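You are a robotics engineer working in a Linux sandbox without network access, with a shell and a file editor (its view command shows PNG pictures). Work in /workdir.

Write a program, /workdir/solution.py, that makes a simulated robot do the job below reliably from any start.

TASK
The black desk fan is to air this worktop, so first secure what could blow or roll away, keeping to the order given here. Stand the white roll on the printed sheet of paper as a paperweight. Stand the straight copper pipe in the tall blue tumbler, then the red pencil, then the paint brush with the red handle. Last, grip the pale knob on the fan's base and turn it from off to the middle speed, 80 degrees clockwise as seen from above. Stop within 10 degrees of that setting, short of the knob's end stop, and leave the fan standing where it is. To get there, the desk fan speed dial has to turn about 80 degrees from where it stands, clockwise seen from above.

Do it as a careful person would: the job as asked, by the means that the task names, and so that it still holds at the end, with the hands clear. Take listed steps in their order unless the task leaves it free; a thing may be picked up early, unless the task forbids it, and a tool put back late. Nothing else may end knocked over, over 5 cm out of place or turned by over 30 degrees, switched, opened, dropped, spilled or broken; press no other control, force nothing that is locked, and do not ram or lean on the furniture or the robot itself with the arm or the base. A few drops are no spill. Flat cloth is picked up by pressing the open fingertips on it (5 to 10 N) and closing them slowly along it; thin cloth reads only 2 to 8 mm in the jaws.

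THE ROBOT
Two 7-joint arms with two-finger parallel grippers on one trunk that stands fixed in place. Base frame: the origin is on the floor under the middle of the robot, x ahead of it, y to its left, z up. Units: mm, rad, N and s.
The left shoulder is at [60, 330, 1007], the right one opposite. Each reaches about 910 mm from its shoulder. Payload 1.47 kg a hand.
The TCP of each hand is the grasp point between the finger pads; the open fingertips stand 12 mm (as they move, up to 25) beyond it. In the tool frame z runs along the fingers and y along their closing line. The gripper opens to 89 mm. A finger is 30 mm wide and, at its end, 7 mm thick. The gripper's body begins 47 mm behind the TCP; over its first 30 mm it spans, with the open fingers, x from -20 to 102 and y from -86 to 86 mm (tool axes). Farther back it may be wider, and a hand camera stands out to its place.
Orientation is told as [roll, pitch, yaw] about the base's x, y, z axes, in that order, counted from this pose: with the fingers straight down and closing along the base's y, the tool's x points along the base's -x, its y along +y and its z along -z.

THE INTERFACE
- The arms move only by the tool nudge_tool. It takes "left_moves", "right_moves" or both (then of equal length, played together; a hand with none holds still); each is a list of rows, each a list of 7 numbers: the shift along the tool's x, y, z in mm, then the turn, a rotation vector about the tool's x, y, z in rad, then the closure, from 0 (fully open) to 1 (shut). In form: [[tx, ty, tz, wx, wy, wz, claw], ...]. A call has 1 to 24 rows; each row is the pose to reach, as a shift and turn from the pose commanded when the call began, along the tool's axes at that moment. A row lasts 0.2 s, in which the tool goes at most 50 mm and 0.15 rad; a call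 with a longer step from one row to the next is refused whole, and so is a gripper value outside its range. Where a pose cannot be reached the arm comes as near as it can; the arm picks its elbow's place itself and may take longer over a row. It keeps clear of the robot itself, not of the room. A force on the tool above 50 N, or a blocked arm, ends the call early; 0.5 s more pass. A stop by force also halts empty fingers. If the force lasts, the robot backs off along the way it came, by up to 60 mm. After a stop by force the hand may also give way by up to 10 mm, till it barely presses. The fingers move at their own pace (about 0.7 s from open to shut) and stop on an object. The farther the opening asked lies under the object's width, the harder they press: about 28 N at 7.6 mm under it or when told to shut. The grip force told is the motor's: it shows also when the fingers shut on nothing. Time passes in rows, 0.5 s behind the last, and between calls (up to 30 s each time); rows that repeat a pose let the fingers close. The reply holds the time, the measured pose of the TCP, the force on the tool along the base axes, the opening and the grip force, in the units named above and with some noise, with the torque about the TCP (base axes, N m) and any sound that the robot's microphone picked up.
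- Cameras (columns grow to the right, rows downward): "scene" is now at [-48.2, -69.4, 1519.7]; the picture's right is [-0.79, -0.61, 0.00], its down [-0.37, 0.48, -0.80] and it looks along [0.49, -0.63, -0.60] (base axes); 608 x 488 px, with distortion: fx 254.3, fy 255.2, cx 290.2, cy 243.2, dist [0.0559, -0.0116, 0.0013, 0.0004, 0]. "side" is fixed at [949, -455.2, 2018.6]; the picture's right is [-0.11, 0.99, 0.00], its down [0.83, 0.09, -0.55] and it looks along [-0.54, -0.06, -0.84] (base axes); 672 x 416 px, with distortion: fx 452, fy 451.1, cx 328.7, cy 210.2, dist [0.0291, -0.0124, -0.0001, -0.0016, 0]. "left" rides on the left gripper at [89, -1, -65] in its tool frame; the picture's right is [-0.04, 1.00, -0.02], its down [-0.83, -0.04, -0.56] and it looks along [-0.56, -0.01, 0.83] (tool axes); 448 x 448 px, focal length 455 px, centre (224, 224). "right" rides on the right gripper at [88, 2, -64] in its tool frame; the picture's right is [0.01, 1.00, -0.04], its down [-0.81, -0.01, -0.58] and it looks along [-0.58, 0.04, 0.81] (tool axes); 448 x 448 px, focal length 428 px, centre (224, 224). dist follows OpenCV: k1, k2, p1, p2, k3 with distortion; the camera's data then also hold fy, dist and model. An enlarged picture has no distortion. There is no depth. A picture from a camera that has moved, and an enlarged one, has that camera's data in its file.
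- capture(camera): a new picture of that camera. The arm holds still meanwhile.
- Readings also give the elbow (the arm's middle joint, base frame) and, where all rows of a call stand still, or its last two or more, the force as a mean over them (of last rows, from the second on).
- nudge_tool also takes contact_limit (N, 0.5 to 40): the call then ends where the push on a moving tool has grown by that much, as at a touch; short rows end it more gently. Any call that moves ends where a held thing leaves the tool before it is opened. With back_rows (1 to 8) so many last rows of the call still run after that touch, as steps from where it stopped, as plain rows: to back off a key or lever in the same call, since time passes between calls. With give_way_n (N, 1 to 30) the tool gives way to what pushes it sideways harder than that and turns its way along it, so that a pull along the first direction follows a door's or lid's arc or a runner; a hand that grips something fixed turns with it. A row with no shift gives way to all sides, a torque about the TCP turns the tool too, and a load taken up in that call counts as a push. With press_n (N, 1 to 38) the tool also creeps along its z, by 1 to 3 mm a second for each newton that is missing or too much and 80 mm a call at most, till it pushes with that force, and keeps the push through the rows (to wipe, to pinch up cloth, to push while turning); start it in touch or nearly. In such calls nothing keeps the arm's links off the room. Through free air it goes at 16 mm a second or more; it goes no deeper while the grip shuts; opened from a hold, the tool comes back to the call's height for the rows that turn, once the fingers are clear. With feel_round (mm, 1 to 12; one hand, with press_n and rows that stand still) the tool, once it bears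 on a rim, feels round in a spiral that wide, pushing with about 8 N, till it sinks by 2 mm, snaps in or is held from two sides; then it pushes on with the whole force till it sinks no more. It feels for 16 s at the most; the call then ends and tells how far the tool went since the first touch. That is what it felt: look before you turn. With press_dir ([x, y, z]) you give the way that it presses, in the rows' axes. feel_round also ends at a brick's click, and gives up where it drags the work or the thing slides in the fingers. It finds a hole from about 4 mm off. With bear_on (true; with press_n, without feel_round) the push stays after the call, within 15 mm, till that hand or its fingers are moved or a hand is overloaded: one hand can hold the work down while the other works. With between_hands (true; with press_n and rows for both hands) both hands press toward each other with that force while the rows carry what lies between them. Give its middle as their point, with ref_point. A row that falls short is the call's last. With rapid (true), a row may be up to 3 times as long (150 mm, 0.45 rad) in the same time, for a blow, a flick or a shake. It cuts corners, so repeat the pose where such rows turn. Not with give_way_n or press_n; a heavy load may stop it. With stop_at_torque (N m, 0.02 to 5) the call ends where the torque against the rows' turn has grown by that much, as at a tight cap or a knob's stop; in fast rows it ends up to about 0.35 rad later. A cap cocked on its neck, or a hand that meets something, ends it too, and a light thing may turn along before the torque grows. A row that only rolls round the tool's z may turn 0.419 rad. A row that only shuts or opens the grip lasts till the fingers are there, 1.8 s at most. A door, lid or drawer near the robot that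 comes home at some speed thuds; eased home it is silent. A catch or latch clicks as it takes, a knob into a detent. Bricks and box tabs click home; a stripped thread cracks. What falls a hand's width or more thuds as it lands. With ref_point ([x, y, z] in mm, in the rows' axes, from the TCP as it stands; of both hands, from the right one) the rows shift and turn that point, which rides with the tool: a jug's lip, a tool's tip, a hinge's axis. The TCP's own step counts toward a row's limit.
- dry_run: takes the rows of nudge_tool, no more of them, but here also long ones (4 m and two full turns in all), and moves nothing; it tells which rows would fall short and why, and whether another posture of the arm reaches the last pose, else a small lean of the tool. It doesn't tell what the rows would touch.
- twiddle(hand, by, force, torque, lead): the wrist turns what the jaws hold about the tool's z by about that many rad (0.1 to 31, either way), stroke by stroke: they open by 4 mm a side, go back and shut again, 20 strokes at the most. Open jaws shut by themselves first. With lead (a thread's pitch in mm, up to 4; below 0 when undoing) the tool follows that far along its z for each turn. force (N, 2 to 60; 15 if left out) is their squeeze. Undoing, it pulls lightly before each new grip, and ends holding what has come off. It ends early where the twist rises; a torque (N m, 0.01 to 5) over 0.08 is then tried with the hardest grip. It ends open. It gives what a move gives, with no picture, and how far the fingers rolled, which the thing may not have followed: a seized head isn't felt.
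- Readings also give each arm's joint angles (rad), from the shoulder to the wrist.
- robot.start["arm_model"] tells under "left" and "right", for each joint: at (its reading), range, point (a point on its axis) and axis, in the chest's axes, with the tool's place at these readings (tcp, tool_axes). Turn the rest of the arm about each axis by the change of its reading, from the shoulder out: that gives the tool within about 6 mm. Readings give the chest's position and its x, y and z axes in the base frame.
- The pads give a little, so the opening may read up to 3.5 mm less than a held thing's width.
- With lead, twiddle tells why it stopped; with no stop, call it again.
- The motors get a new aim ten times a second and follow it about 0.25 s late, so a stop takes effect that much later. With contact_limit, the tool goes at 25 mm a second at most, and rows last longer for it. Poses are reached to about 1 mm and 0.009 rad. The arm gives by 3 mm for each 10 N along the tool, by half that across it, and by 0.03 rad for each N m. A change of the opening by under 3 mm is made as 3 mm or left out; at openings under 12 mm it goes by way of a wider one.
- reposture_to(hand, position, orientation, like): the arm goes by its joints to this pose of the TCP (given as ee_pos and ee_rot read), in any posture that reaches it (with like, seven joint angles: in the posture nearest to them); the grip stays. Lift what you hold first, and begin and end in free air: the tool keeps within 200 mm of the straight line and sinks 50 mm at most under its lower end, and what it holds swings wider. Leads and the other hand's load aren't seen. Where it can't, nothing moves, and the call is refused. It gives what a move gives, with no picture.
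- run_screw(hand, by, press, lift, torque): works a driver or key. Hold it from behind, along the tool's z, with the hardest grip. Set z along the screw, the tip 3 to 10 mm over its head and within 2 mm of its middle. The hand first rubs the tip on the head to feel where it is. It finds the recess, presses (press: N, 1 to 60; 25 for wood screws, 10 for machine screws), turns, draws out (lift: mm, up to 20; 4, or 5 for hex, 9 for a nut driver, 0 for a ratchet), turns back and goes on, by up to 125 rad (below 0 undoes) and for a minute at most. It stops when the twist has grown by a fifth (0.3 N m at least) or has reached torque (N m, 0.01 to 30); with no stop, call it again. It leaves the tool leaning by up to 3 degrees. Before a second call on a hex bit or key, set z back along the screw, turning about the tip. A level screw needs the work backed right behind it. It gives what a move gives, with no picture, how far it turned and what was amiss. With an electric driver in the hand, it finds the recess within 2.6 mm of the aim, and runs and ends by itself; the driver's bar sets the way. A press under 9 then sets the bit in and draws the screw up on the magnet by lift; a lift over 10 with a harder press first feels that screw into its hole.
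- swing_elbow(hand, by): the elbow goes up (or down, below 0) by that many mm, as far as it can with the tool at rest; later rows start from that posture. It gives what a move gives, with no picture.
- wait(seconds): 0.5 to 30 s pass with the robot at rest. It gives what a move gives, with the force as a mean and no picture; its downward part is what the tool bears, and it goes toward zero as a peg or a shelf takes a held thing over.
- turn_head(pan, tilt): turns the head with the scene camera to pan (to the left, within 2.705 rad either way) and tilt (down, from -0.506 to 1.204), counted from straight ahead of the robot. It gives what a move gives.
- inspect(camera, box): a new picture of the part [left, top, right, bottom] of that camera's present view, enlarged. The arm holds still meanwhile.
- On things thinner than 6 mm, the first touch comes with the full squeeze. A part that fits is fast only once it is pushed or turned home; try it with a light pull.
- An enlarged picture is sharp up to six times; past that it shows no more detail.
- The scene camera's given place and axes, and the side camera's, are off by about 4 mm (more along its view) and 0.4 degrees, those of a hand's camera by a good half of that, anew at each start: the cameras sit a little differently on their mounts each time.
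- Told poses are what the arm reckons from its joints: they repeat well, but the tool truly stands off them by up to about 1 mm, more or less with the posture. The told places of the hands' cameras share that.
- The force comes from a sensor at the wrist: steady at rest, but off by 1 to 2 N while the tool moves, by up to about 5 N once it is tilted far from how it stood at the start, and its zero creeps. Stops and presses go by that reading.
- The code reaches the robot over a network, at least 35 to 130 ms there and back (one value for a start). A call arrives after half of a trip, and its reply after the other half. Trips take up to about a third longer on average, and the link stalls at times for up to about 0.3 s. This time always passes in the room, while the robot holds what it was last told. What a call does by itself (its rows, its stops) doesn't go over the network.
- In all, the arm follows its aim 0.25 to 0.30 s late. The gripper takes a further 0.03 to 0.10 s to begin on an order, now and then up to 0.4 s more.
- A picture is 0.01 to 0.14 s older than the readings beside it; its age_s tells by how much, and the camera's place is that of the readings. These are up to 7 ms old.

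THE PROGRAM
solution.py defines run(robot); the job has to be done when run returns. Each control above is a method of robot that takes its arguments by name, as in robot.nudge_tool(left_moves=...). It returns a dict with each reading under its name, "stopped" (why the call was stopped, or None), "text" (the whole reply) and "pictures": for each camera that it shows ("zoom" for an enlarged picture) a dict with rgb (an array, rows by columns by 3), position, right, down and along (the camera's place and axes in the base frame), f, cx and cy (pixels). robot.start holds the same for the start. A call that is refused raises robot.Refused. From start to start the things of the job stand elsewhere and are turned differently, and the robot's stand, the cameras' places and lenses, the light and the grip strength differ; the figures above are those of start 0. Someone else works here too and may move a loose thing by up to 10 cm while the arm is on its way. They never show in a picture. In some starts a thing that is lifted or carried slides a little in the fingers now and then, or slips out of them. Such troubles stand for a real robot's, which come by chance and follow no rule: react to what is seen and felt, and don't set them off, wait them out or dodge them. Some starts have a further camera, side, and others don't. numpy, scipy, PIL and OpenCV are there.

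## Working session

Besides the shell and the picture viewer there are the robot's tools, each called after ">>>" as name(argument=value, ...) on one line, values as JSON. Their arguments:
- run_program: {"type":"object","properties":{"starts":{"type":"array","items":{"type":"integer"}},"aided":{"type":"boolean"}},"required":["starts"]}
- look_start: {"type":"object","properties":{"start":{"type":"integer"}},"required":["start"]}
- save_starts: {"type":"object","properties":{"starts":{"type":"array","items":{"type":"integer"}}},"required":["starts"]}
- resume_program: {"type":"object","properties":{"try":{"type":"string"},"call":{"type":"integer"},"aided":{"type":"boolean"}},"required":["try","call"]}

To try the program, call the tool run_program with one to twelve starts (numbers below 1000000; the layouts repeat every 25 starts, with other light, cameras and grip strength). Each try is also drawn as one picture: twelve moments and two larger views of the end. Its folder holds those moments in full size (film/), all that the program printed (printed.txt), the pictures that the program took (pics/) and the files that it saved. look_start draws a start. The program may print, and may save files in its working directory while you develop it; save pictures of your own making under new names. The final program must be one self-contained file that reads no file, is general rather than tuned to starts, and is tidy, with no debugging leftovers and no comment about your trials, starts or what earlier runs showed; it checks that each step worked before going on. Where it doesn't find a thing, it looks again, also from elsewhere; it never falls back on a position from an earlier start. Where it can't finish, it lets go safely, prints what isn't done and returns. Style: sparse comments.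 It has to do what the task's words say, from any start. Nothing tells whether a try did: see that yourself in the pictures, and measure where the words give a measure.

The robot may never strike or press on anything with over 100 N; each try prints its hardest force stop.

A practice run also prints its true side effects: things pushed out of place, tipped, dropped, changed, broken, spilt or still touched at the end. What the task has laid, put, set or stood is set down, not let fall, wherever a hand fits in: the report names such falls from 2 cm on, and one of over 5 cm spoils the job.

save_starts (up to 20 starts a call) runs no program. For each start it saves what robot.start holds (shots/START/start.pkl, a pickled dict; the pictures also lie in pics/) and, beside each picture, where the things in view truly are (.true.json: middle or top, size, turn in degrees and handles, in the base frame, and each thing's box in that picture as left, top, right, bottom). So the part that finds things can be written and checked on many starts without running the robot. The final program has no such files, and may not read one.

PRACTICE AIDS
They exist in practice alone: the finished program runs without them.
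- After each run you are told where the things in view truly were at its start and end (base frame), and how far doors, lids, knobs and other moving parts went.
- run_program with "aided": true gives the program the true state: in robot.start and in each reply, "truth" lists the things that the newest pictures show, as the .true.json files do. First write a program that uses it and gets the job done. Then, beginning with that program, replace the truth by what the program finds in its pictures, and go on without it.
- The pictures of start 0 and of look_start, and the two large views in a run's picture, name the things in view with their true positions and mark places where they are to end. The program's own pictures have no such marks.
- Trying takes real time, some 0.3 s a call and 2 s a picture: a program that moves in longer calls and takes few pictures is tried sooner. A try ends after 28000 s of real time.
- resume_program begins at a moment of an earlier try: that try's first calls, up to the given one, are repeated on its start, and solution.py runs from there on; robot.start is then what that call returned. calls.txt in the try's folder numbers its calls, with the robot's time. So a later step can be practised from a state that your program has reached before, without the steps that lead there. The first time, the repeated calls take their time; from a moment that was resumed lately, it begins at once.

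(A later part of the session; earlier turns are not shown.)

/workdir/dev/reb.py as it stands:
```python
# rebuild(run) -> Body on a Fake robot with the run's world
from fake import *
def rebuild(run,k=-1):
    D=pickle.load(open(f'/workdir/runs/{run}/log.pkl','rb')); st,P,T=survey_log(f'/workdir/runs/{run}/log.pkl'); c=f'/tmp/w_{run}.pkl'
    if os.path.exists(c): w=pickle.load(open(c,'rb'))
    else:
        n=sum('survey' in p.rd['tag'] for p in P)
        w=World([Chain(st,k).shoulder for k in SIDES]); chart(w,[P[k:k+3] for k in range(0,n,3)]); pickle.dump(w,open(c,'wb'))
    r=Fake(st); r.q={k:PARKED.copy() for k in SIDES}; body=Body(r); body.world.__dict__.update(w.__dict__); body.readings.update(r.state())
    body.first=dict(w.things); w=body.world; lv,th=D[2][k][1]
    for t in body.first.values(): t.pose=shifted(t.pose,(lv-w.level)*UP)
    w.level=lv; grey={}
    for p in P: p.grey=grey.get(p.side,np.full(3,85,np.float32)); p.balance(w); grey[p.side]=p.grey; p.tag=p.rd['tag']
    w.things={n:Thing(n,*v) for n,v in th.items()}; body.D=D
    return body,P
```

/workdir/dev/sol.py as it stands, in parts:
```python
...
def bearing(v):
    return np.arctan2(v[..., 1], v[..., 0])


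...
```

View /workdir/runs/037_start438/film.png

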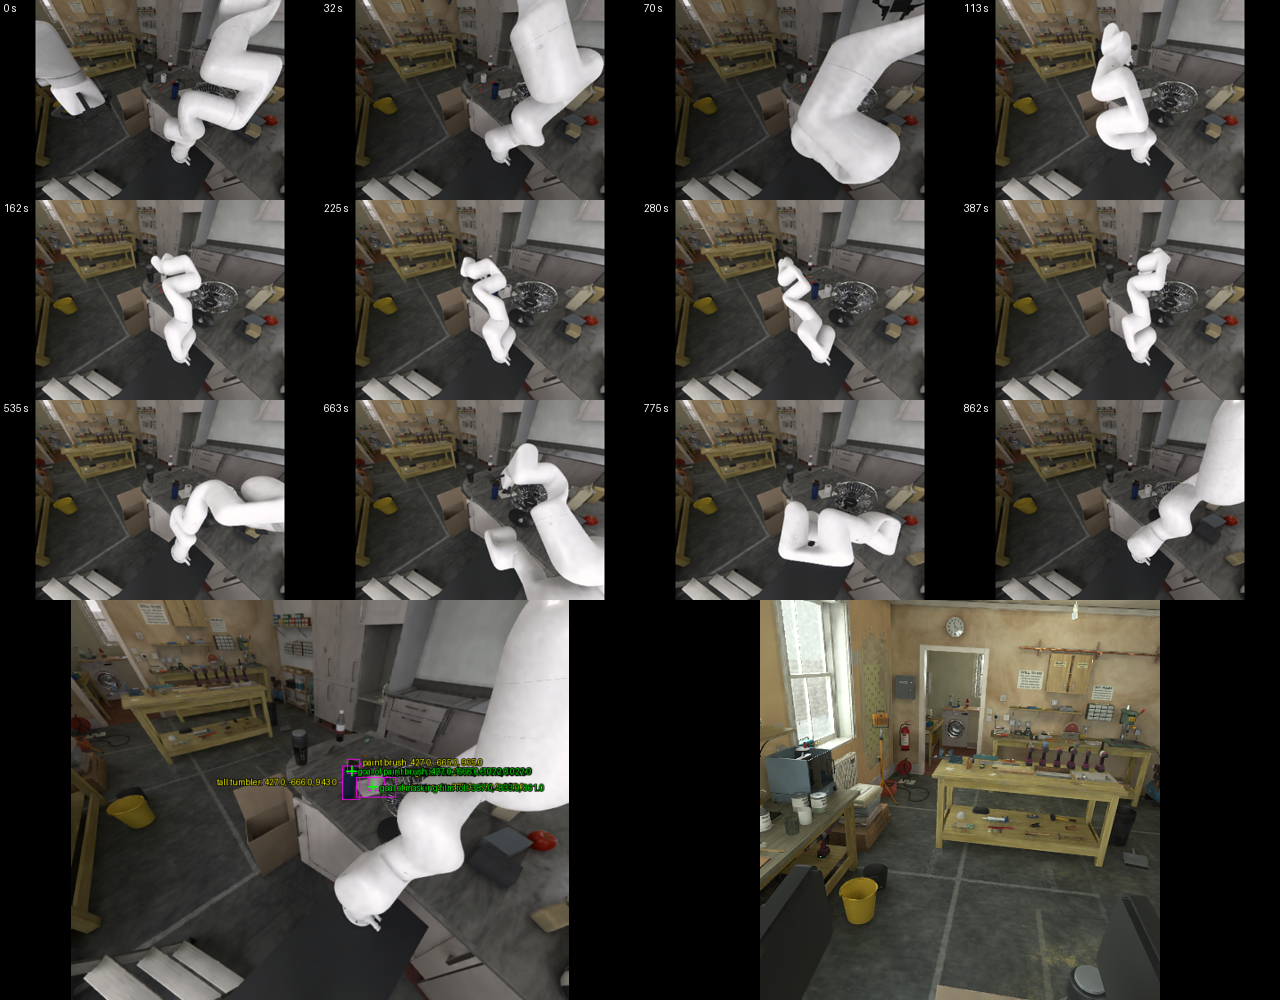

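```bash
cd /workdir/dev && cat t37.py; python3 t37.py 037_start438 -1; sed -n 397,660p ../runs/037_start438/log.txt | cut -c1-150 | sed 's/swing>reposture//; s/turn_to_go>read_knob>find>//' | awk '{$2="";print}' | cut -c1-105; ls ../runs/037_start438/film
```

```text
from reb import *
import sys
np.set_printoptions(precision=1,suppress=True,linewidth=200)
body,P=rebuild(sys.argv[1],int(sys.argv[2]) if len(sys.argv)>2 else 0); w=body.world
for n,t in w.things.items(): print(n,t.name,t.foot,round(np.degrees(t.yaw)),t.size)
print('first fan',body.first['fan'].foot,np.degrees(body.first['fan'].yaw),body.first['fan'].size)
wt=w.worktop
img=np.zeros((*wt.heights.shape,3),np.uint8); img[wt.seen]=70; img[wt.littered&wt.seen]=(70,110,70); h=wt.heights>0; img[h]=np.c_[np.clip(wt.heights[h]*0.6+80,0,255),np.zeros((h.sum(),2))]
for n,t in w.things.items(): img[t.distance(wt.points*[1,1,0]+(w.level+(0.2 if n=='sheet' else 5))*UP)<3]=(0,120,255) if n!='sheet' else (200,200,200)
for s in w.shoulders:
    c=np.round(wt.cells(s)).astype(int)
    if 0<=c[0]<img.shape[0] and 0<=c[1]<img.shape[1]: img[c[0],c[1]]=(255,255,0)
from PIL import Image
Image.fromarray(img[::-1,::-1]).resize((img.shape[1]*4,img.shape[0]*4),0).save('/tmp/map.png')
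sheet sheet [ 385.8 -831.6  857.9] 67 [197.2 140.4   0.5]
tumbler tumbler [ 426.4 -665.6  857.9] 0 [ 69.6  69.6 171.6]
fan fan [  75.3 -579.6  857.9] 111 [369.6 369.6 369.6]
knob knob [  75.3 -579.6  891.8] 111 [29.9 29.9 24.3]
roll roll [ 385.2 -834.3  857.9] 0 [70.1 70.1 95.2]
brush brush [ 426.1 -666.2  857.9] 0 [ 84.6  84.6 226.5]
first fan [  79.7 -573.5  857.9] 106.99489323816941 [372.9 372.9 372.9]
==  [] cpu0
334  repos r face> [ 384.8 -582.5 1106.8] F [0.3 0.9 1.3] M [-0.06, 0.03, 0.03] g 88.9
335  repos r face> [ 356.6 -554.1 1054.1] F [0.5 1.2 0.8] M [-0.12, 0.04, 0.06] g 88.9
336  repos r face> [ 308. -525.2 1003.3] F [1.4 1.4 2.1] M [-0.04, -0.01, 0.06] g 88.9
337  repos r face> [ 242.8 -501.1 971. ] F [1.3 1.9 2. ] M [-0.03, -0.14, 0.16] g 88.9
338  repos r face> [ 183. -485.8 966.6] F [1.3 2. 2.7] M [0.11, -0.3, 0.19] g 88.9
PIC  right knob find el40 [0.8]
==  ['knob'] [ 73.3 -579.2 891.3] yaw 111 [29.5 29.5 23.9] cpu1
340  repos r face> [ 241.2 -488.3 996.7] F [1.2 1.4 1.7] M [-0.07, -0.11, 0.16] g 88.9
341  repos r face> [ 296.9 -508.4 1060.7] F [1. 0.8 0.9] M [-0.11, 0.02, 0.09] g 88.9
342  repos r face> [ 329. -558.5 1106.2] F [0.6 0.4 0.6] M [-0.06, 0.05, 0.04] g 88.9
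343  repos r face> [ 342.3 -611.3 1165.2] F [0.1 0.4 0.3] M [-0.07, 0.03, 0.03] g 88.9
344  repos r face> [ 321.9 -691.7 1286.1] F [-0.3 0.5 0.5] M [-0.07, -0.02, 0.03] g 88.9
345  repos r face> [ 249.5 -740.5 1438.7] F [-1.5 1. 1.4] M [0.01, -0.06, 0.13] g 88.9
346  repos r face> [ 107.7 -814.5 1255.1] F [-0.3 0.7 0.6] M [-0.08, -0.02, 0.03] g 88.9
347  repos r face> [ 23.7 -804.4 1155.4] F [-0.7 -0.5 0.2] M [0.06, -0.09, 0.05] g 88.9
348  repos r face> [ -42.4 -765.6 1072.2] F [-1.2 -0.7 -0.1] M [0.08, -0.16, 0.05] g 88.9
349  repos r face> [ -86.3 -713.6 1007.8] F [-1. -0.5 -0.5] M [0.07, -0.18, 0.06] g 88.9
350  repos r face> [ -96. -661.6 985.4] F [-1.5 -0.7 -0.5] M [0.09, -0.24, 0.07] g 88.9
351  repos r face> [ -92.1 -609.3 968.6] F [-2.1 -0.2 -0.7] M [0.03, -0.28, 0.06] g 88.9
352  repos r face> [ -77.1 -565.6 962. ] F [-2.1 -0.2 -0.1] M [0.01, -0.17, 0.11] g 88.9
353  repos r face> [ -54.8 -533. 965.5] F [-2.1 0.1 0.7] M [0.02, 0.0, 0.13] g 88.9
PIC  right knob find el40 [0.5]
==  ['knob'] [ 77.9 -579.1 891.8] yaw 112 [30. 30. 24.3] cpu2
355  nudge r stroke>approach_knob>jaws [ -54.9 -533.1 965.4] F [-2.2 0.1 0.5] M [0.01, -0.02, 0.14] g 49.
356  repos r stroke>approach_knob> [ -84.4 -579.7 961.8] F [-1.6 -0.2 -0.1] M [0.02, -0.15, 0.08] g 49.9
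357  repos r stroke>approach_knob> [ -96.4 -645. 979. ] F [-1.4 -0.9 -0.5] M [0.11, -0.22, 0.1] g 49.9
358  repos r stroke>approach_knob> [ -87. -713.4 1007.2] F [-1.3 -0.6 -0.6] M [0.1, -0.22, 0.06] g 49.9
359  repos r stroke>approach_knob> [-224.2 -694.4 965.5] F [-1.3 -0.1 3.3] M [-0.05, -0.02, 0.01] g 50.3
360  repos r stroke>approach_knob> [-365.7 -677. 970.7] F [0.7 0.4 0.3] M [-0.08, 0.07, 0.06] g 49.9
361  repos r stroke>approach_knob> [-408.6 -700.8 1000.2] F [0.9 1.1 1.4] M [-0.09, -0.06, 0.12] g 49.9
362  repos r stroke>approach_knob> [-324.8 -727.5 998.5] F [0.1 1.9 2.3] M [0.02, -0.15, 0.17] g 49.9
363  repos r stroke>approach_knob> [-189.8 -697.9 989.4] F [-0.2 1.9 2. ] M [0.05, -0.02, 0.09] g 49.9
364  repos r stroke>approach_knob> [ -38.9 -641.3 960.6] F [-1.9 1.1 1.6] M [0.04, -0.06, 0.14] g 49.9
365  repos r stroke>approach_knob> [ 28.7 -561.9 960. ] F [-1.9 0. 0.3] M [0.01, -0.16, 0.11] g 49.9
366  nudge r stroke>feel [ 68.1 -576.5 921. ] F [-1.8 -0.1 0.4] M [0.02, -0.13, 0.11] g 49.9
367  nudge r stroke>jaws [ 68.9 -575.5 921.2] F [-1.4 2.8 0.7] M [0.04, -0.18, 0.14] g 29.2
368  nudge r stroke [ 72.4 -571.4 921.1] F [1.2 6.1 3.2] M [0.27, -0.2, 0.19] g 29.2
369  nudge r stroke>jaws [ 72.4 -571.4 921.1] F [-1.4 0.9 1.6] M [0.06, -0.03, 0.13] g 49.5
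370  nudge r stroke [ 51.5 -536.8 959.1] F [-1.2 1.1 1.5] M [0.04, -0.01, 0.09] g 49.9
==  [] 80.0 cpu2
371  nudge r face>jaws [ 51.6 -537.1 959.3] F [-1.2 1. 1.4] M [0.04, -0.02, 0.1] g 88.9
372  repos r face> [ 25.1 -529.5 961.9] F [-1. 1.1 1.7] M [0.03, -0.01, 0.08] g 88.9
373  repos r face> [ -2.9 -521. 969.5] F [-0.8 0.8 1.4] M [0.02, -0.03, 0.07] g 88.9
374  repos r face> [ 15.5 -513. 1000.3] F [-1. 0.4 0.8] M [-0.02, -0.1, 0.08] g 88.9
375  repos r face> [ 33.8 -505.2 1027.3] F [-0.8 0.2 0.4] M [-0.02, -0.1, 0.05] g 88.9
PIC  right knob find el40 [0.4]
==  ['knob'] [ 77.3 -579.9 891.5] yaw 70 [29.7 29.7 24.1] cpu1
377  repos r face> [ 13.7 -512.7 1000.5] F [-0.8 0.5 1. ] M [-0.02, -0.07, 0.07] g 88.9
378  repos r face> [ -3. -520.8 969.5] F [-0.7 0.8 1.2] M [-0.01, -0.04, 0.07] g 88.9
379  repos r face> [ -98.3 -603.9 1005.2] F [-0.2 1.3 1.9] M [0.05, -0.03, 0.08] g 88.9
380  repos r face> [-189.8 -651. 1044.2] F [0.4 1.7 2.2] M [0.08, -0.08, 0.1] g 88.9
381  repos r face> [-310.7 -669.6 1085.3] F [0.9 1.3 1.8] M [-0.01, -0.13, 0.14] g 88.9
382  repos r face> [-381.3 -646.9 1076.2] F [1.5 1.4 1. ] M [-0.13, -0.01, 0.15] g 88.9
383  repos r face> [-343.1 -639.1 1018.6] F [0.6 0.3 0.6] M [-0.06, 0.02, 0.05] g 88.9
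384  repos r face> [-209.6 -675.8 984.2] F [-0.4 -0.4 -0.3] M [0.05, -0.09, 0.03] g 88.9
385  repos r face> [ -87.2 -713. 1007.4] F [-1.4 -0.5 -0.6] M [0.08, -0.24, 0.04] g 88.9
386  repos r face> [ -86.2 -676.6 983.2] F [-1.5 -0.8 -0.9] M [0.12, -0.28, 0.07] g 88.9
387  repos r face> [ -78.8 -638.6 967.2] F [-1.8 -0.7 -0.7] M [0.08, -0.29, 0.06] g 88.9
388  repos r face> [ -68.9 -607.8 960.9] F [-2.1 -0.5 -0.6] M [0.05, -0.25, 0.07] g 88.9
389  repos r face> [ -58.6 -580.8 965.9] F [-2.6 -0.1 -0.2] M [0.01, -0.14, 0.06] g 88.9
PIC  right knob find el40 [0.4]
==  ['knob'] [ 77.9 -578.9 891.8] yaw 70 [30. 30. 24.3] cpu1
391  nudge r stroke>approach_knob>jaws [ -58.5 -581. 965.9] F [-2.6 -0.4 -0.3] M [0.01, -0.15, 0.1] g 49.
392  repos r stroke>approach_knob> [ -72. -617.1 962. ] F [-2. -0.5 -0.7] M [0.07, -0.26, 0.06] g 49.9
393  repos r stroke>approach_knob> [ -83.5 -662.6 976.8] F [-1.7 -0.6 -0.9] M [0.08, -0.3, 0.04] g 49.9
394  repos r stroke>approach_knob> [ -87.6 -713.5 1007.3] F [-1.3 -0.7 -0.7] M [0.11, -0.22, 0.06] g 49.9
395  repos r stroke>approach_knob> [-220. -674.3 986.5] F [-0.4 -0.3 -0.2] M [0.05, -0.07, 0.03] g 49.9
396  repos r stroke>approach_knob> [-347.5 -642.4 1028.6] F [0.8 0.6 0.3] M [-0.08, 0.07, 0.07] g 49.5
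397  repos r stroke>approach_knob> [-377.3 -652.5 1084.5] F [1.4 1.3 1.4] M [-0.12, -0.03, 0.14] g 49.9
398  repos r stroke>approach_knob> [-305.6 -672.8 1091. ] F [0.7 1.9 1.9] M [-0.01, -0.16, 0.17] g 49.9
399  repos r stroke>approach_knob> [-187.2 -653. 1047.1] F [-0.3 2.3 2.4] M [0.06, -0.14, 0.18] g 49.9
400  repos r stroke>approach_knob> [ -95.7 -606.1 1006.8] F [-0.6 1.3 2.3] M [0.09, -0.09, 0.13] g 49.9
401  repos r stroke>approach_knob> [ -2.6 -520.5 970.1] F [-0.6 0.9 1.4] M [0.0, -0.02, 0.07] g 49.9
402  repos r stroke>approach_knob> [ 5.7 -529.5 976.1] F [-1.2 0.5 1.3] M [0.03, -0.05, 0.1] g 49.9
403  repos r stroke>approach_knob> [ 11.2 -538. 977.6] F [-1.5 0.5 0.8] M [-0.02, -0.1, 0.1] g 49.9
404  repos r stroke>approach_knob> [ 15.8 -547.1 976.2] F [-1.8 0.3 0.3] M [-0.04, -0.15, 0.09] g 49.9
405  repos r stroke>approach_knob> [ 19.9 -554.9 972.5] F [-1.7 0.2 0.2] M [-0.01, -0.15, 0.07] g 49.9
406  repos r stroke>approach_knob> [ 23.9 -563. 966.7] F [-1.9 -0.1 0.1] M [0.02, -0.17, 0.09] g 49.9
407  repos r stroke>approach_knob> [ 29.2 -570.9 959.9] F [-2. -0.3 0. ] M [0.04, -0.2, 0.09] g 49.9
408  nudge r stroke>feel [ 68.8 -577.4 921.6] F [-2. -0.3 0.1] M [0.04, -0.18, 0.09] g 49.5 STOP stopped 
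409  nudge r stroke>jaws [ 68.6 -577.5 921.7] F [-2. -0.2 -0.1] M [0.03, -0.21, 0.09] g 49.5
410  nudge r stroke [ 27.3 -570.3 961.5] F [-2. -0.3 0. ] M [0.04, -0.2, 0.09] g 49.9
!!  [] Trouble a finger met the fan
TROUBLE  a finger met the fan
==  [] cpu0
411  nudge r face>jaws [ 27.3 -570.8 961.2] F [-1.9 -0.3 -0.1] M [0.04, -0.2, 0.08] g 88.9
412  repos r face> [ 23.1 -562.6 967.3] F [-2.1 -0.3 -0.1] M [0.02, -0.23, 0.11] g 88.9
413  repos r face> [ 19.3 -554.9 972.7] F [-1.7 -0.1 0.4] M [0.01, -0.14, 0.1] g 88.9
414  repos r face> [ 15.2 -546.2 976. ] F [-1.9 0.3 0.2] M [-0.03, -0.19, 0.1] g 88.9
415  repos r face> [ 11.2 -538. 976.3] F [-1.5 0.4 1. ] M [0.01, -0.1, 0.1] g 88.9
416  repos r face> [ 5.2 -529.4 975.6] F [-1.2 0.3 0.9] M [0.0, -0.09, 0.09] g 88.9
417  repos r face> [ -3. -521.4 970. ] F [-0.7 0.6 1.3] M [0.02, -0.04, 0.07] g 88.9
418  repos r face> [ -98.6 -605.3 1006.2] F [0. 1.5 1.9] M [0.03, -0.02, 0.05] g 88.9
419  repos r face> [-190.2 -652. 1044.7] F [0.3 1.7 2.3] M [0.07, -0.07, 0.09] g 88.9
420  repos r face> [-310.6 -670.2 1085.4] F [1. 1.8 2.3] M [0.01, -0.15, 0.14] g 88.9
421  repos r face> [-381.3 -648.4 1076.8] F [1.2 0.5 1.4] M [-0.04, -0.05, 0.06] g 88.9
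422  repos r face> [-343.7 -640.3 1018.4] F [0.7 0.6 0.5] M [-0.09, 0.05, 0.06] g 88.9
423  repos r face> [-209.7 -675.9 984.4] F [-0.4 -0.3 -0.2] M [0.04, -0.06, 0.02] g 88.9
424  repos r face> [ -86.4 -713.3 1007.8] F [-1.3 -0.3 0. ] M [0.04, -0.23, 0.03] g 88.9
425  repos r face> [ -95.7 -645.3 979.7] F [-1.9 -0.6 -0.6] M [0.08, -0.28, 0.06] g 88.9
426  repos r face> [ -82.9 -580.1 963.3] F [-2.2 -0.3 -0.2] M [0.02, -0.23, 0.09] g 88.9
427  repos r face> [ -50.2 -533.8 965.9] F [-2.5 0.6 0.7] M [0.02, -0.01, 0.09] g 88.9
PIC  right knob find el40 [0.4]
==  ['knob'] [ 77.6 -579.2 891.8] yaw 70 [30. 30. 24.3] cpu1
429  repos r face> [ -83.7 -581.7 963.6] F [-2.1 -0.4 -0.5] M [0.02, -0.23, 0.1] g 88.9
430  repos r face> [ -96.4 -648.2 980.9] F [-1.8 -0.6 -0.6] M [0.07, -0.28, 0.05] g 88.9
431  repos r face> [ -87.2 -713.3 1007.7] F [-1.3 -0.4 -0.8] M [0.06, -0.25, 0.03] g 88.9
432  repos r face> [ -45.6 -763.2 1069. ] F [-1. -0.3 -0.2] M [0.03, -0.18, 0.03] g 88.9
433  repos r face> [ 19.7 -803. 1151.7] F [-0.6 -0.2 0.1] M [-0.01, -0.11, 0.03] g 88.9
434  repos r face> [ 109.5 -813.3 1259.9] F [-0.8 0.4 0.6] M [-0.04, -0.09, 0.05] g 88.9
435  repos r face> [ 249.7 -740. 1437.2] F [-1.1 1. 1.4] M [0.01, -0.03, 0.08] g 88.9
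436  repos r face> [ 261. -675.9 1394.2] F [-1.1 1.2 1.3] M [-0.03, -0.05, 0.05] g 88.9
437  repos r face> [ 263.2 -620.3 1345.2] F [-1. 0.4 0.9] M [0.0, -0.06, 0.07] g 88.9
438  repos r face> [ 256.7 -570.8 1286.4] F [-1.3 0.2 0.9] M [0.02, -0.09, 0.07] g 88.9
439  repos r face> [ 250.1 -533.2 1231.2] F [-1.4 0.3 0.6] M [-0.01, -0.13, 0.07] g 88.9
440  repos r face> [ 245.5 -503.5 1179.1] F [-1.3 0. 0.6] M [0.02, -0.14, 0.05] g 88.9
441  repos r face> [ 243.1 -477.6 1132. ] F [-1.2 -0.3 -0.2] M [0.04, -0.17, 0.07] g 88.9
442  repos r face> [ 197.8 -486.1 1098.3] F [-0.8 0.2 0.3] M [-0.01, -0.1, 0.03] g 88.9
443  repos r face> [ 162. -490.7 1072.6] F [-0.6 0.3 0.7] M [-0.03, -0.06, 0.03] g 88.9
444  repos r face> [ 127.1 -494.3 1049. ] F [-0.8 0.7 0.7] M [-0.06, -0.09, 0.04] g 88.9
445  repos r face> [ 93.3 -496.1 1026.6] F [-0.1 0.2 0.9] M [-0.01, -0.02, 0.02] g 88.9
PIC  right knob find el40 [0.6]
==  ['knob'] [ 76.1 -579.3 892. ] yaw 68 [30.2 30.2 24.5] cpu1
447  nudge r stroke>approach_knob>jaws [ 93.6 -496.2 1027. ] F [-0.3 0.5 0.9] M [-0.05, -0.04, 0.04] g 49
448  repos r stroke>approach_knob> [ 117.1 -475.9 1071.2] F [-0.7 0.5 0.7] M [-0.04, -0.1, 0.02] g 49.5
449  repos r stroke>approach_knob> [ 135.8 -450.4 1130.9] F [-1. -0.2 -0.1] M [0.01, -0.15, 0.02] g 49.9
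450  repos r stroke>approach_knob> [ 147.2 -418. 1223.9] F [-1. -0.7 -0.9] M [0.12, -0.23, 0.03] g 49.5
451  repos r stroke>approach_knob> [ 178.5 -478.5 1236.4] F [-1.3 -0.8 -0.9] M [0.13, -0.25, 0.01] g 49.9
452  repos r stroke>approach_knob> [ 202.8 -526.5 1233.9] F [-1.2 -1. -1.3] M [0.18, -0.29, 0.03] g 49.5
453  repos r stroke>approach_knob> [ 221.6 -564.5 1227.2] F [-1.2 -1.1 -1.2] M [0.18, -0.29, 0.02] g 49.9
454  repos r stroke>approach_knob> [ 237.1 -598.9 1217. ] F [-1.4 -1.2 -0.9] M [0.19, -0.29, 0.03] g 49.9
455  repos r stroke>approach_knob> [ 252.3 -639.2 1203.2] F [-1.3 -0.6 -0.9] M [0.12, -0.26, 0.0] g 49.9
456  repos r stroke>approach_knob> [ 263.7 -677.5 1188.1] F [-1.6 -1. -0.6] M [0.14, -0.28, 0.03] g 49.9
457  repos r stroke>approach_knob> [ 230.1 -731.2 1196.5] F [-1.2 -0.7 -0.6] M [0.09, -0.22, 0.03] g 49.9
458  repos r stroke>approach_knob> [ 184.1 -787. 1211.7] F [-1.2 -0.3 -0.1] M [0.04, -0.18, 0.04] g 49.5
459  repos r stroke>approach_knob> [ 106.8 -843.4 1253.3] F [-0.9 0.2 0.4] M [-0.02, -0.1, 0.04] g 49.9
460  repos r stroke>approach_knob> [ 64.1 -827.1 1138.6] F [-0.7 -0.5 0. ] M [0.07, -0.1, 0.04] g 49.9
461  repos r stroke>approach_knob> [ 28.1 -797.2 1079.6] F [-0.7 -0.3 -0.1] M [0.05, -0.13, 0.02] g 49.5
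462  repos r stroke>approach_knob> [ -7.6 -761.4 1042.7] F [-1.1 -0.5 -0.5] M [0.09, -0.21, 0.03] g 49.9
463  repos r stroke>approach_knob> [ -34. -729.6 1026.7] F [-1.2 -0.7 -0.5] M [0.09, -0.22, 0.05] g 49.9
464  repos r stroke>approach_knob> [ -55.7 -701.4 1021.8] F [-1.6 -0.2 -0.4] M [0.04, -0.24, 0.04] g 49.9
465  repos r stroke>approach_knob> [ -73.9 -676. 1026.4] F [-1.5 -0.1 0.3] M [0.03, -0.15, 0.07] g 49.9
466  repos r stroke>approach_knob> [ -36.6 -635.6 997.1] F [-1.5 -0.4 0.2] M [0.04, -0.15, 0.09] g 49.9
467  repos r stroke>approach_knob> [ -4.1 -601.8 976.7] F [-1.9 -0.3 0. ] M [0.03, -0.21, 0.09] g 49.9
468  repos r stroke>approach_knob> [ 28.2 -570.8 960.1] F [-1.9 -0.3 0.1] M [0.03, -0.19, 0.07] g 49.9
469  nudge r stroke>feel [ 68.1 -577.1 921.5] F [-2.6 0.2 0.2] M [-0.03, -0.25, 0.06] g 49.5
470  nudge r stroke>jaws [ 68.6 -576.9 921.6] F [-1.4 2.1 0.2] M [0.03, -0.27, 0.1] g 29.6
471  nudge r stroke [ 69.2 -574.5 921.4] F [-3.9 2.6 0.8] M [0.28, -0.24, 0.15] g 29.6 click
472  nudge r stroke>jaws [ 70. -575.3 921.5] F [-1.9 0.1 0.7] M [0.02, -0.11, 0.1] g 49.9
473  nudge r stroke [ 33.2 -555.2 959.6] F [-1.9 0. 0.6] M [0.02, -0.12, 0.12] g 49.9
==  [] 38.0 cpu2
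474  nudge r face>jaws [ 33.4 -555.3 959.6] F [-1.8 0.1 0.6] M [0.01, -0.12, 0.1] g 88.9
475  repos r face> [ 21.3 -546.2 980.7] F [-1.4 0. 0.4] M [0.0, -0.13, 0.07] g 88.9
476  repos r face> [ 14.1 -535.9 1003. ] F [-1.1 -0.4 0.1] M [0.04, -0.15, 0.06] g 88.9
477  repos r face> [ 12.6 -523.9 1027.6] F [-0.9 0. 0.1] M [0.01, -0.13, 0.04] g 88.9
PIC  right knob find el40 [0.4]
==  ['knob'] [ 77. -579.4 891.6] yaw 50 [29.8 29.8 24.2] cpu1
479  repos r face> [ -26.7 -529.2 1061.3] F [-0.6 -0.1 0. ] M [0.01, -0.1, 0.02] g 88.9
480  repos r face> [ -73.1 -535.2 1104.9] F [-0.1 0. 0.2] M [-0.01, -0.03, 0.01] g 88.9
481  repos r face> [-140.9 -545.9 1177.6] F [0.3 0.3 0.4] M [-0.04, 0.02, 0.02] g 88.9
482  repos r face> [-133.6 -646.3 1191.2] F [0.5 0.5 0.4] M [-0.08, 0.03, 0.05] g 88.9
483  repos r face> [-102.4 -732.2 1190.2] F [0.8 0.3 0.5] M [-0.07, 0.06, 0.05] g 88.9
484  repos r face> [ -53. -807.6 1182.7] F [1. 0.8 1.2] M [-0.11, 0.01, 0.08] g 88.9
485  repos r face> [ 12.1 -871.2 1174.7] F [0.7 0.4 0.9] M [-0.05, -0.01, 0.04] g 88.9
486  repos r face> [ 116.5 -879.6 1124.4] F [0.2 0.7 0.9] M [-0.08, 0.0, 0.05] g 88.9
487  repos r face> [ 224.4 -856.9 1107.5] F [-0.3 0.3 0.5] M [-0.06, -0.07, 0.04] g 88.9
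488  repos r face> [ 351.6 -787.1 1126.7] F [0.1 0.3 0.1] M [-0.06, -0.02, 0.01] g 88.9
489  repos r face> [ 439.5 -689.7 1180.8] F [-0.8 -0.5 -0.2] M [0.06, -0.14, 0.02] g 88.9
490  repos r face> [ 442.6 -655.6 1167.2] F [-0.5 -0.4 -0.2] M [0.06, -0.09, 0.02] g 88.9
491  repos r face> [ 442.7 -621.8 1161.5] F [-0.1 0. -0.5] M [0.0, -0.06, 0.01] g 88.9
492  repos r face> [ 442. -585.4 1163. ] F [-0.2 0. 0.2] M [0.0, -0.04, 0.01] g 88.9
493  repos r face> [ 412.5 -550.7 1095.2] F [0.3 0.1 0.6] M [-0.03, 0.03, 0.02] g 88.9
494  repos r face> [ 372.1 -521.6 1040.2] F [0.7 0.7 1. ] M [-0.11, 0.03, 0.05] g 88.9
495  repos r face> [ 313.1 -497.5 994.1] F [1.3 0.8 0.9] M [-0.1, 0.05, 0.07] g 88.9
496  repos r face> [ 239.9 -486.6 967.7] F [1.4 1.5 1.8] M [-0.05, -0.12, 0.13] g 88.9
497  repos r face> [ 180.5 -491.5 965.8] F [1.3 2.2 2.6] M [0.09, -0.3, 0.2] g 88.9
PIC  right knob find el40 [0.9]
==  ['knob'] [ 73.9 -579.3 891.9] yaw 52 [30.1 30.1 24.4] cpu2
499  nudge r stroke>approach_knob>jaws [ 180.5 -491.5 965.9] F [1.1 2.1 2.6] M [0.09, -0.3, 0.21] g 49.9
500  repos r stroke>approach_knob> [ 257.8 -487.6 969.7] F [1. 1.7 1.5] M [-0.13, -0.09, 0.19] g 49.9
501  repos r stroke>approach_knob> [ 345.7 -509.3 1014.6] F [1.1 0.5 0.6] M [-0.1, 0.1, 0.05] g 49.9
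502  repos r stroke>approach_knob> [ 406.6 -545. 1081.1] F [ 0.7 -0.1 0.3] M [-0.02, 0.06, 0.01] g 49.9
503  repos r stroke>approach_knob> [ 442.4 -585.4 1162.3] F [-0.4 0. 0.1] M [-0.01, -0.07, 0.01] g 49.9
504  repos r stroke>approach_knob> [ 415.4 -641.5 1219.9] F [-0.4 0.5 0. ] M [-0.08, -0.07, 0.0] g 49.9
505  repos r stroke>approach_knob> [ 368.9 -693. 1291.4] F [-1. 0.1 0.5] M [0.0, -0.1, 0.04] g 49.9
506  repos r stroke>approach_knob> [ 310.5 -726.9 1365.9] F [-1. 0.5 0.8] M [-0.03, -0.07, 0.06] g 49.9
507  repos r stroke>approach_knob> [ 250.3 -740.2 1438.9] F [-1.3 0.6 1. ] M [0.01, -0.06, 0.11] g 49.9
508  repos r stroke>approach_knob> [ 111.7 -813.7 1259.3] F [-0.6 0.1 0.8] M [0.01, -0.05, 0.04] g 49.9
509  repos r stroke>approach_knob> [ 20.7 -802.5 1150.1] F [-0.7 -0.1 -0.2] M [0.0, -0.12, 0.04] g 49.9
510  repos r stroke>approach_knob> [ -46.7 -761.8 1065.6] F [-1. -0.5 -0.2] M [0.07, -0.16, 0.03] g 49.9
511  repos r stroke>approach_knob> [ -86.7 -712.6 1007.7] F [-1.9 -0.5 -0.7] M [0.1, -0.29, 0.04] g 49.9
512  repos r stroke>approach_knob> [-218.7 -672.1 985.4] F [-0.7 -0.4 0. ] M [0.06, -0.1, 0.0] g 49.9
513  repos r stroke>approach_knob> [-347. -639.6 1018.6] F [0.7 0.4 0.6] M [-0.07, 0.04, 0.04] g 49.9
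514  repos r stroke>approach_knob> [-380.5 -649.2 1074. ] F [1.1 1.1 1.3] M [-0.11, -0.03, 0.11] g 49.9
515  repos r stroke>approach_knob> [-302.2 -672.9 1085.5] F [0.4 1.5 2.3] M [0.02, -0.16, 0.15] g 49.9
516  repos r stroke>approach_knob> [-177.5 -651.2 1043.6] F [0. 1.7 2.9] M [0.14, -0.12, 0.13] g 49.9
517  repos r stroke>approach_knob> [ -87.1 -600.3 1004.1] F [-1. 1.4 2.1] M [0.05, -0.09, 0.15] g 49.9
518  repos r stroke>approach_knob> [ -3.4 -521.2 968.8] F [-1.4 0.5 1.2] M [0.02, -0.09, 0.12] g 49.9
519  repos r stroke>approach_knob> [ 8.8 -525.2 966.7] F [-1.1 0.7 1.3] M [0.01, -0.07, 0.09] g 49.9
520  repos r stroke>approach_knob> [ 20.8 -529.6 966.5] F [-1.3 0.8 1.4] M [0.0, -0.07, 0.1] g 49.9
521  repos r stroke>approach_knob> [ 31.7 -533.5 966.5] F [-0.9 0.8 1.3] M [0.01, -0.04, 0.07] g 49.9
522  repos r stroke>approach_knob> [ 43.2 -538.8 966.7] F [-1.1 0.8 1.3] M [0.0, -0.05, 0.1] g 49.9
523  repos r stroke>approach_knob> [ 53.9 -542.8 968.4] F [-1.1 0.8 1.2] M [-0.02, -0.06, 0.1] g 49.9
524  nudge r stroke>feel [ 72. -573.9 922.4] F [-1.1 0.7 1.3] M [0.02, -0.03, 0.09] g 49.9
525  nudge r stroke>jaws [ 73.1 -572.8 922.6] F [1. 2. 2.] M [0.02, -0.1, 0.13] g 29.6
526  nudge r stroke [ 75.1 -572.1 922.3] F [1.7 3.6 2.1] M [0.22, -0.19, 0.1] g 29.6
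527  nudge r stroke>jaws [ 74.3 -573. 922.4] F [-0.8 1.2 1.7] M [0.02, -0.04, 0.09] g 50.3
528  nudge r stroke [ 67.9 -538.3 967.7] F [-0.9 1.1 1.7] M [0.01, -0.06, 0.1] g 50.3
==  [] 20.0 cpu1
529  nudge r face>jaws [ 68. -538.5 967.7] F [-0.9 1.1 1.6] M [0.0, -0.05, 0.1] g 88.9
530  repos r face> [ 54.9 -536.4 968.5] F [-0.6 1.1 1.6] M [0.01, -0.02, 0.06] g 88.9
531  repos r face> [ 39.7 -532.6 969.5] F [-0.8 1. 1.4] M [-0.01, -0.04, 0.07] g 88.9
532  repos r face> [ 21. -528.2 970.3] F [-0.9 1. 1.4] M [-0.02, -0.04, 0.07] g 88.9
533  repos r face> [ -2.9 -521. 970. ] F [-0.7 0.8 1.3] M [-0.01, -0.03, 0.06] g 88.9
534  repos r face> [ -96.6 -604.8 1005.8] F [-0.3 1.3 1.6] M [0.01, -0.04, 0.08] g 88.9
535  repos r face> [-188.9 -651.5 1044.3] F [0.1 1.4 2.6] M [0.13, -0.1, 0.09] g 88.9
536  repos r face> [-309.9 -669.7 1085. ] F [1. 1.8 2.2] M [0.0, -0.15, 0.12] g 88.9
537  repos r face> [-381.1 -648.4 1077.6] F [1. 1.2 1.5] M [-0.11, -0.06, 0.12] g 88.9
538  repos r face> [-343.6 -640.4 1019.1] F [0.4 0.4 0.4] M [-0.07, 0.02, 0.04] g 88.9
539  repos r face> [-210.3 -675.8 984.2] F [-0.4 -0.2 -0.4] M [0.03, -0.08, 0.0] g 88.9
540  repos r face> [ -87.3 -712.9 1007.7] F [-1.4 -0.6 -0.7] M [0.08, -0.24, 0.03] g 88.9
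541  repos r face> [ -48.9 -760.5 1065.4] F [-1. -0.1 -0.5] M [0.01, -0.19, 0.0] g 88.9
542  repos r face> [ 18.8 -801.8 1151.5] F [-0.5 0. 0.1] M [0.0, -0.08, 0.03] g 88.9
543  repos r face> [ 109.7 -813.4 1261. ] F [-0.3 -0.9 1.7] M [0.12, -0.01, 0.05] g 88.9
544  repos r face> [ 249.5 -738.5 1439.3] F [-1.1 0.9 1.7] M [0.03, -0.01, 0.07] g 88.9
545  repos r face> [ 144.9 -710. 1394.5] F [-0.7 1. 1.6] M [0.03, -0.02, 0.07] g 88.9
546  repos r face> [ 58.5 -666.5 1337.2] F [-0.5 1.2 1.4] M [-0.02, -0.04, 0.07] g 88.9
547  repos r face> [ 10. -629.6 1288. ] F [-0.2 1.2 1.8] M [0.0, -0.02, 0.06] g 88.9
548  repos r face> [ -24.1 -595.9 1238.8] F [-0.1 1.5 2.6] M [0.03, -0.05, 0.07] g 88.9
549  repos r face> [ -46.2 -566.5 1188.2] F [0. 1.1 1.6] M [-0.04, -0.02, 0.05] g 88.9
550  repos r face> [ -70.2 -545.7 1110.3] F [0.1 1. 1.3] M [-0.09, -0.01, 0.04] g 88.9
551  repos r face> [ -82. -512.7 1030.3] F [-0.4 0.6 0.8] M [-0.08, -0.08, 0.04] g 88.9
552  repos r face> [ -20. -506.4 1025.1] F [-0.5 0.3 0.6] M [-0.05, -0.07, 0.03] g 88.9
553  repos r face> [ 34.1 -505.7 1027.6] F [-0.9 0.2 0.3] M [-0.03, -0.1, 0.03] g 88.9
PIC  right knob find el40 [0.4]
==  ['knob'] [ 76.7 -579.6 891.6] yaw 30 [29.8 29.8 24.2] cpu2
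555  repos r face> [ -21.5 -506.8 1025.9] F [-0.3 0.4 0.3] M [-0.05, -0.04, 0.01] g 88.9
556  repos r face> [ -81.6 -512.9 1031.8] F [0.2 0.4 0.7] M [-0.05, 0.03, 0.0] g 88.9
557  repos r face> [ -69.8 -546.8 1113. ] F [0.1 1. 1.3] M [-0.08, -0.01, 0.03] g 88.9
558  repos r face> [ -46.7 -566.2 1188.9] F [0. 1. 1.7] M [-0.03, -0.04, 0.06] g 88.9
559  repos r face> [ -22.5 -597.4 1241.9] F [0. 1.3 1.5] M [-0.07, -0.02, 0.05] g 88.9
560  repos r face> [ 9.6 -629.9 1287.5] F [-0.2 1.3 1.7] M [-0.02, -0.03, 0.06] g 88.9
561  repos r face> [ 66. -670.8 1342.6] F [-0.7 1.3 1.6] M [-0.01, -0.05, 0.09] g 88.9
562  repos r face> [ 154.4 -714.6 1397.8] F [-0.9 1.3 1.6] M [-0.01, -0.05, 0.08] g 88.9
563  repos r face> [ 250.2 -739.9 1438.1] F [-1.2 1. 1.5] M [0.02, -0.03, 0.07] g 88.9
564  repos r face> [ 335.6 -641.9 1377.4] F [-0.6 0. 1.7] M [0.1, 0.02, 0.06] g 88.9
565  repos r face> [ 390.4 -550. 1287.8] F [-0.8 0.7 1.1] M [-0.04, -0.04, 0.05] g 88.9
566  repos r face> [ 400.5 -485.2 1175.9] F [-0.1 1. 1.4] M [-0.02, 0.0, 0.04] g 88.9
567  repos r face> [ 360.6 -461.3 1066.4] F [0.5 1.3 2.3] M [0.04, -0.05, 0.06] g 88.9
568  repos r face> [ 278.7 -470.9 989.7] F [0.9 1.9 2.5] M [0.04, -0.17, 0.14] g 88.9
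569  repos r face> [ 179.9 -490.9 966.6] F [1.3 2.1 2.6] M [0.09, -0.29, 0.21] g 88.9
PIC  right knob find el40 [0.9]
==  ['knob'] [ 74. -579.7 891.8] yaw 29 [29.9 29.9 24.3] cpu1
==  [] cpu0
==  [] cpu0
571  repos r park> [ 282.3 -471.6 991.6] F [0.8 1.8 2.3] M [0.02, -0.15, 0.13] g 88.9
572  repos r park> [ 363.6 -464.9 1068.7] F [0.4 1.4 1.8] M [-0.03, -0.03, 0.07] g 88.9
573  repos r park> [ 401.3 -492.5 1177.4] F [-0.1 0.9 1.4] M [-0.03, -0.01, 0.04] g 88.9
574  repos r park> [ 390.1 -558.8 1288.3] F [-0.7 0.6 0.7] M [-0.06, -0.06, 0.06] g 88.9
575  repos r park> [ 333.6 -650.4 1380. ] F [-0.8 0.8 1.3] M [-0.01, -0.01, 0.04] g 88.9
576  repos r park> [ 250.6 -740.2 1438.9] F [-1.2 1. 1.6] M [0.02, -0.03, 0.07] g 88.9
577  repos r park> [ 326.4 -657.7 1518.9] F [-1.6 0.8 1.3] M [0.03, -0.03, 0.1] g 88.9
578  repos r park> [ 361.4 -561.1 1589.9] F [-1.5 0.9 0.9] M [0.01, 0.0, 0.05] g 88.9
00_0s.png
01_32s.png
02_70s.png
03_113s.png
04_162s.png
05_225s.png
06_280s.png
07_387s.png
08_535s.png
09_663s.png
10_775s.png
11_862s.png
```

View /tmp/map.png

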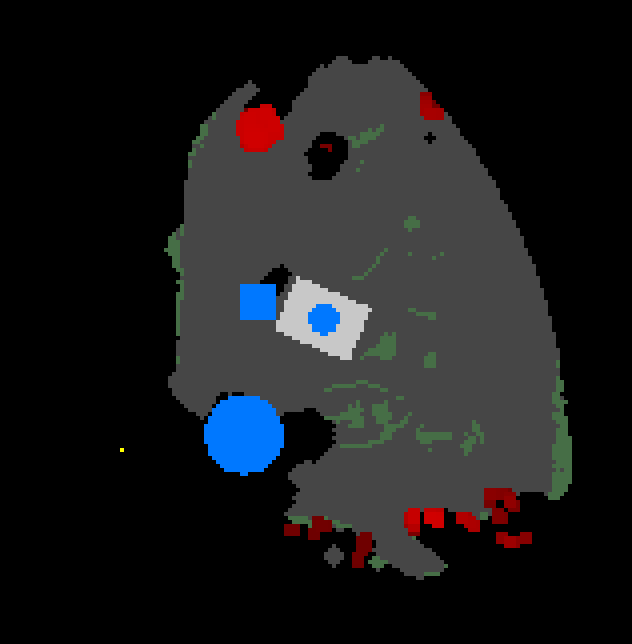

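```bash
cd /workdir/runs/037_start438/film && python3 - <<'E'
from PIL import Image
ims=[Image.open(f) for f in ('03_113s.png','07_387s.png','10_775s.png','11_862s.png')]
print(ims[0].size); w,h=ims[0].size
box=(int(w*.55),int(h*.35),w,int(h*.85))
c=[i.crop(box).resize((560,int(560*(box[3]-box[1])/(box[2]-box[0]))),Image.LANCZOS) for i in ims]
o=Image.new('RGB',(1120,2*c[0].height))
for k,i in enumerate(c): o.paste(i,(k%2*560,k//2*c[0].height))
o.save('/tmp/a.png')
E
cd /workdir/dev; cat fake.py; python3 - <<'E'
from reb import *
body,P=rebuild('037_start438'); print(body.D[0]['head pan, tilt']); print([ (p.tag,p.eye.round(),np.degrees(bearing(p.axes[:,2])).round()) for p in P if 'survey' in p.tag][1::3])
E
```

```text
(640, 400)
from common import *
import sol
from sol import *
class Fake:
    class Refused(Exception): pass
    def __init__(s,d):
        s.start=d; s.C={k:Chain(d,k) for k in SIDES}; s.q={k:np.array(d[k+'_joint angles']) for k in SIDES}; s.gap={k:88.7 for k in SIDES}; s.n=0; s.way=[]
        s.cam={k:np.linalg.inv(s.C[k].pose(s.q[k]))@pose_of(d['pictures'][k]['position'],np.c_[d['pictures'][k]['right'],d['pictures'][k]['down'],d['pictures'][k]['along']]) for k in SIDES}
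    def state(s):
        r={'stopped':None}; s.n+=1
        for k in SIDES:
            T=s.C[k].pose(s.q[k]); r[k+'_ee_pos']=T[:3,3]; r[k+'_ee_rot']=Rotation.from_matrix(T[:3,:3]@FINGERS_DOWN).as_euler('xyz'); r[k+'_joint angles']=s.q[k]; r[k+'_finger_gap']=s.gap[k]
        return r
    def reposture_to(s,hand,position,orientation,like): s.way.append((hand,s.q[hand],np.array(like))); s.q[hand]=np.array(like); return s.state()
    def capture(s,camera):
        T=s.C[camera].pose(s.q[camera])@s.cam[camera]
        return {'stopped':None,'pictures':{camera:dict(s.start['pictures'][camera],position=T[:3,3],right=T[:3,0],down=T[:3,1],along=T[:3,2])}}
[-0.719, 0.724]
[(' survey_triple', array([ 395., -256., 1657.]), np.float64(13.0)), (' survey_triple', array([ 320., -384., 1657.]), np.float64(-13.0)), (' survey_triple', array([ 256., -508., 1658.]), np.float64(-43.0)), (' survey_triple', array([ 120., -586., 1628.]), np.float64(-77.0))]
```

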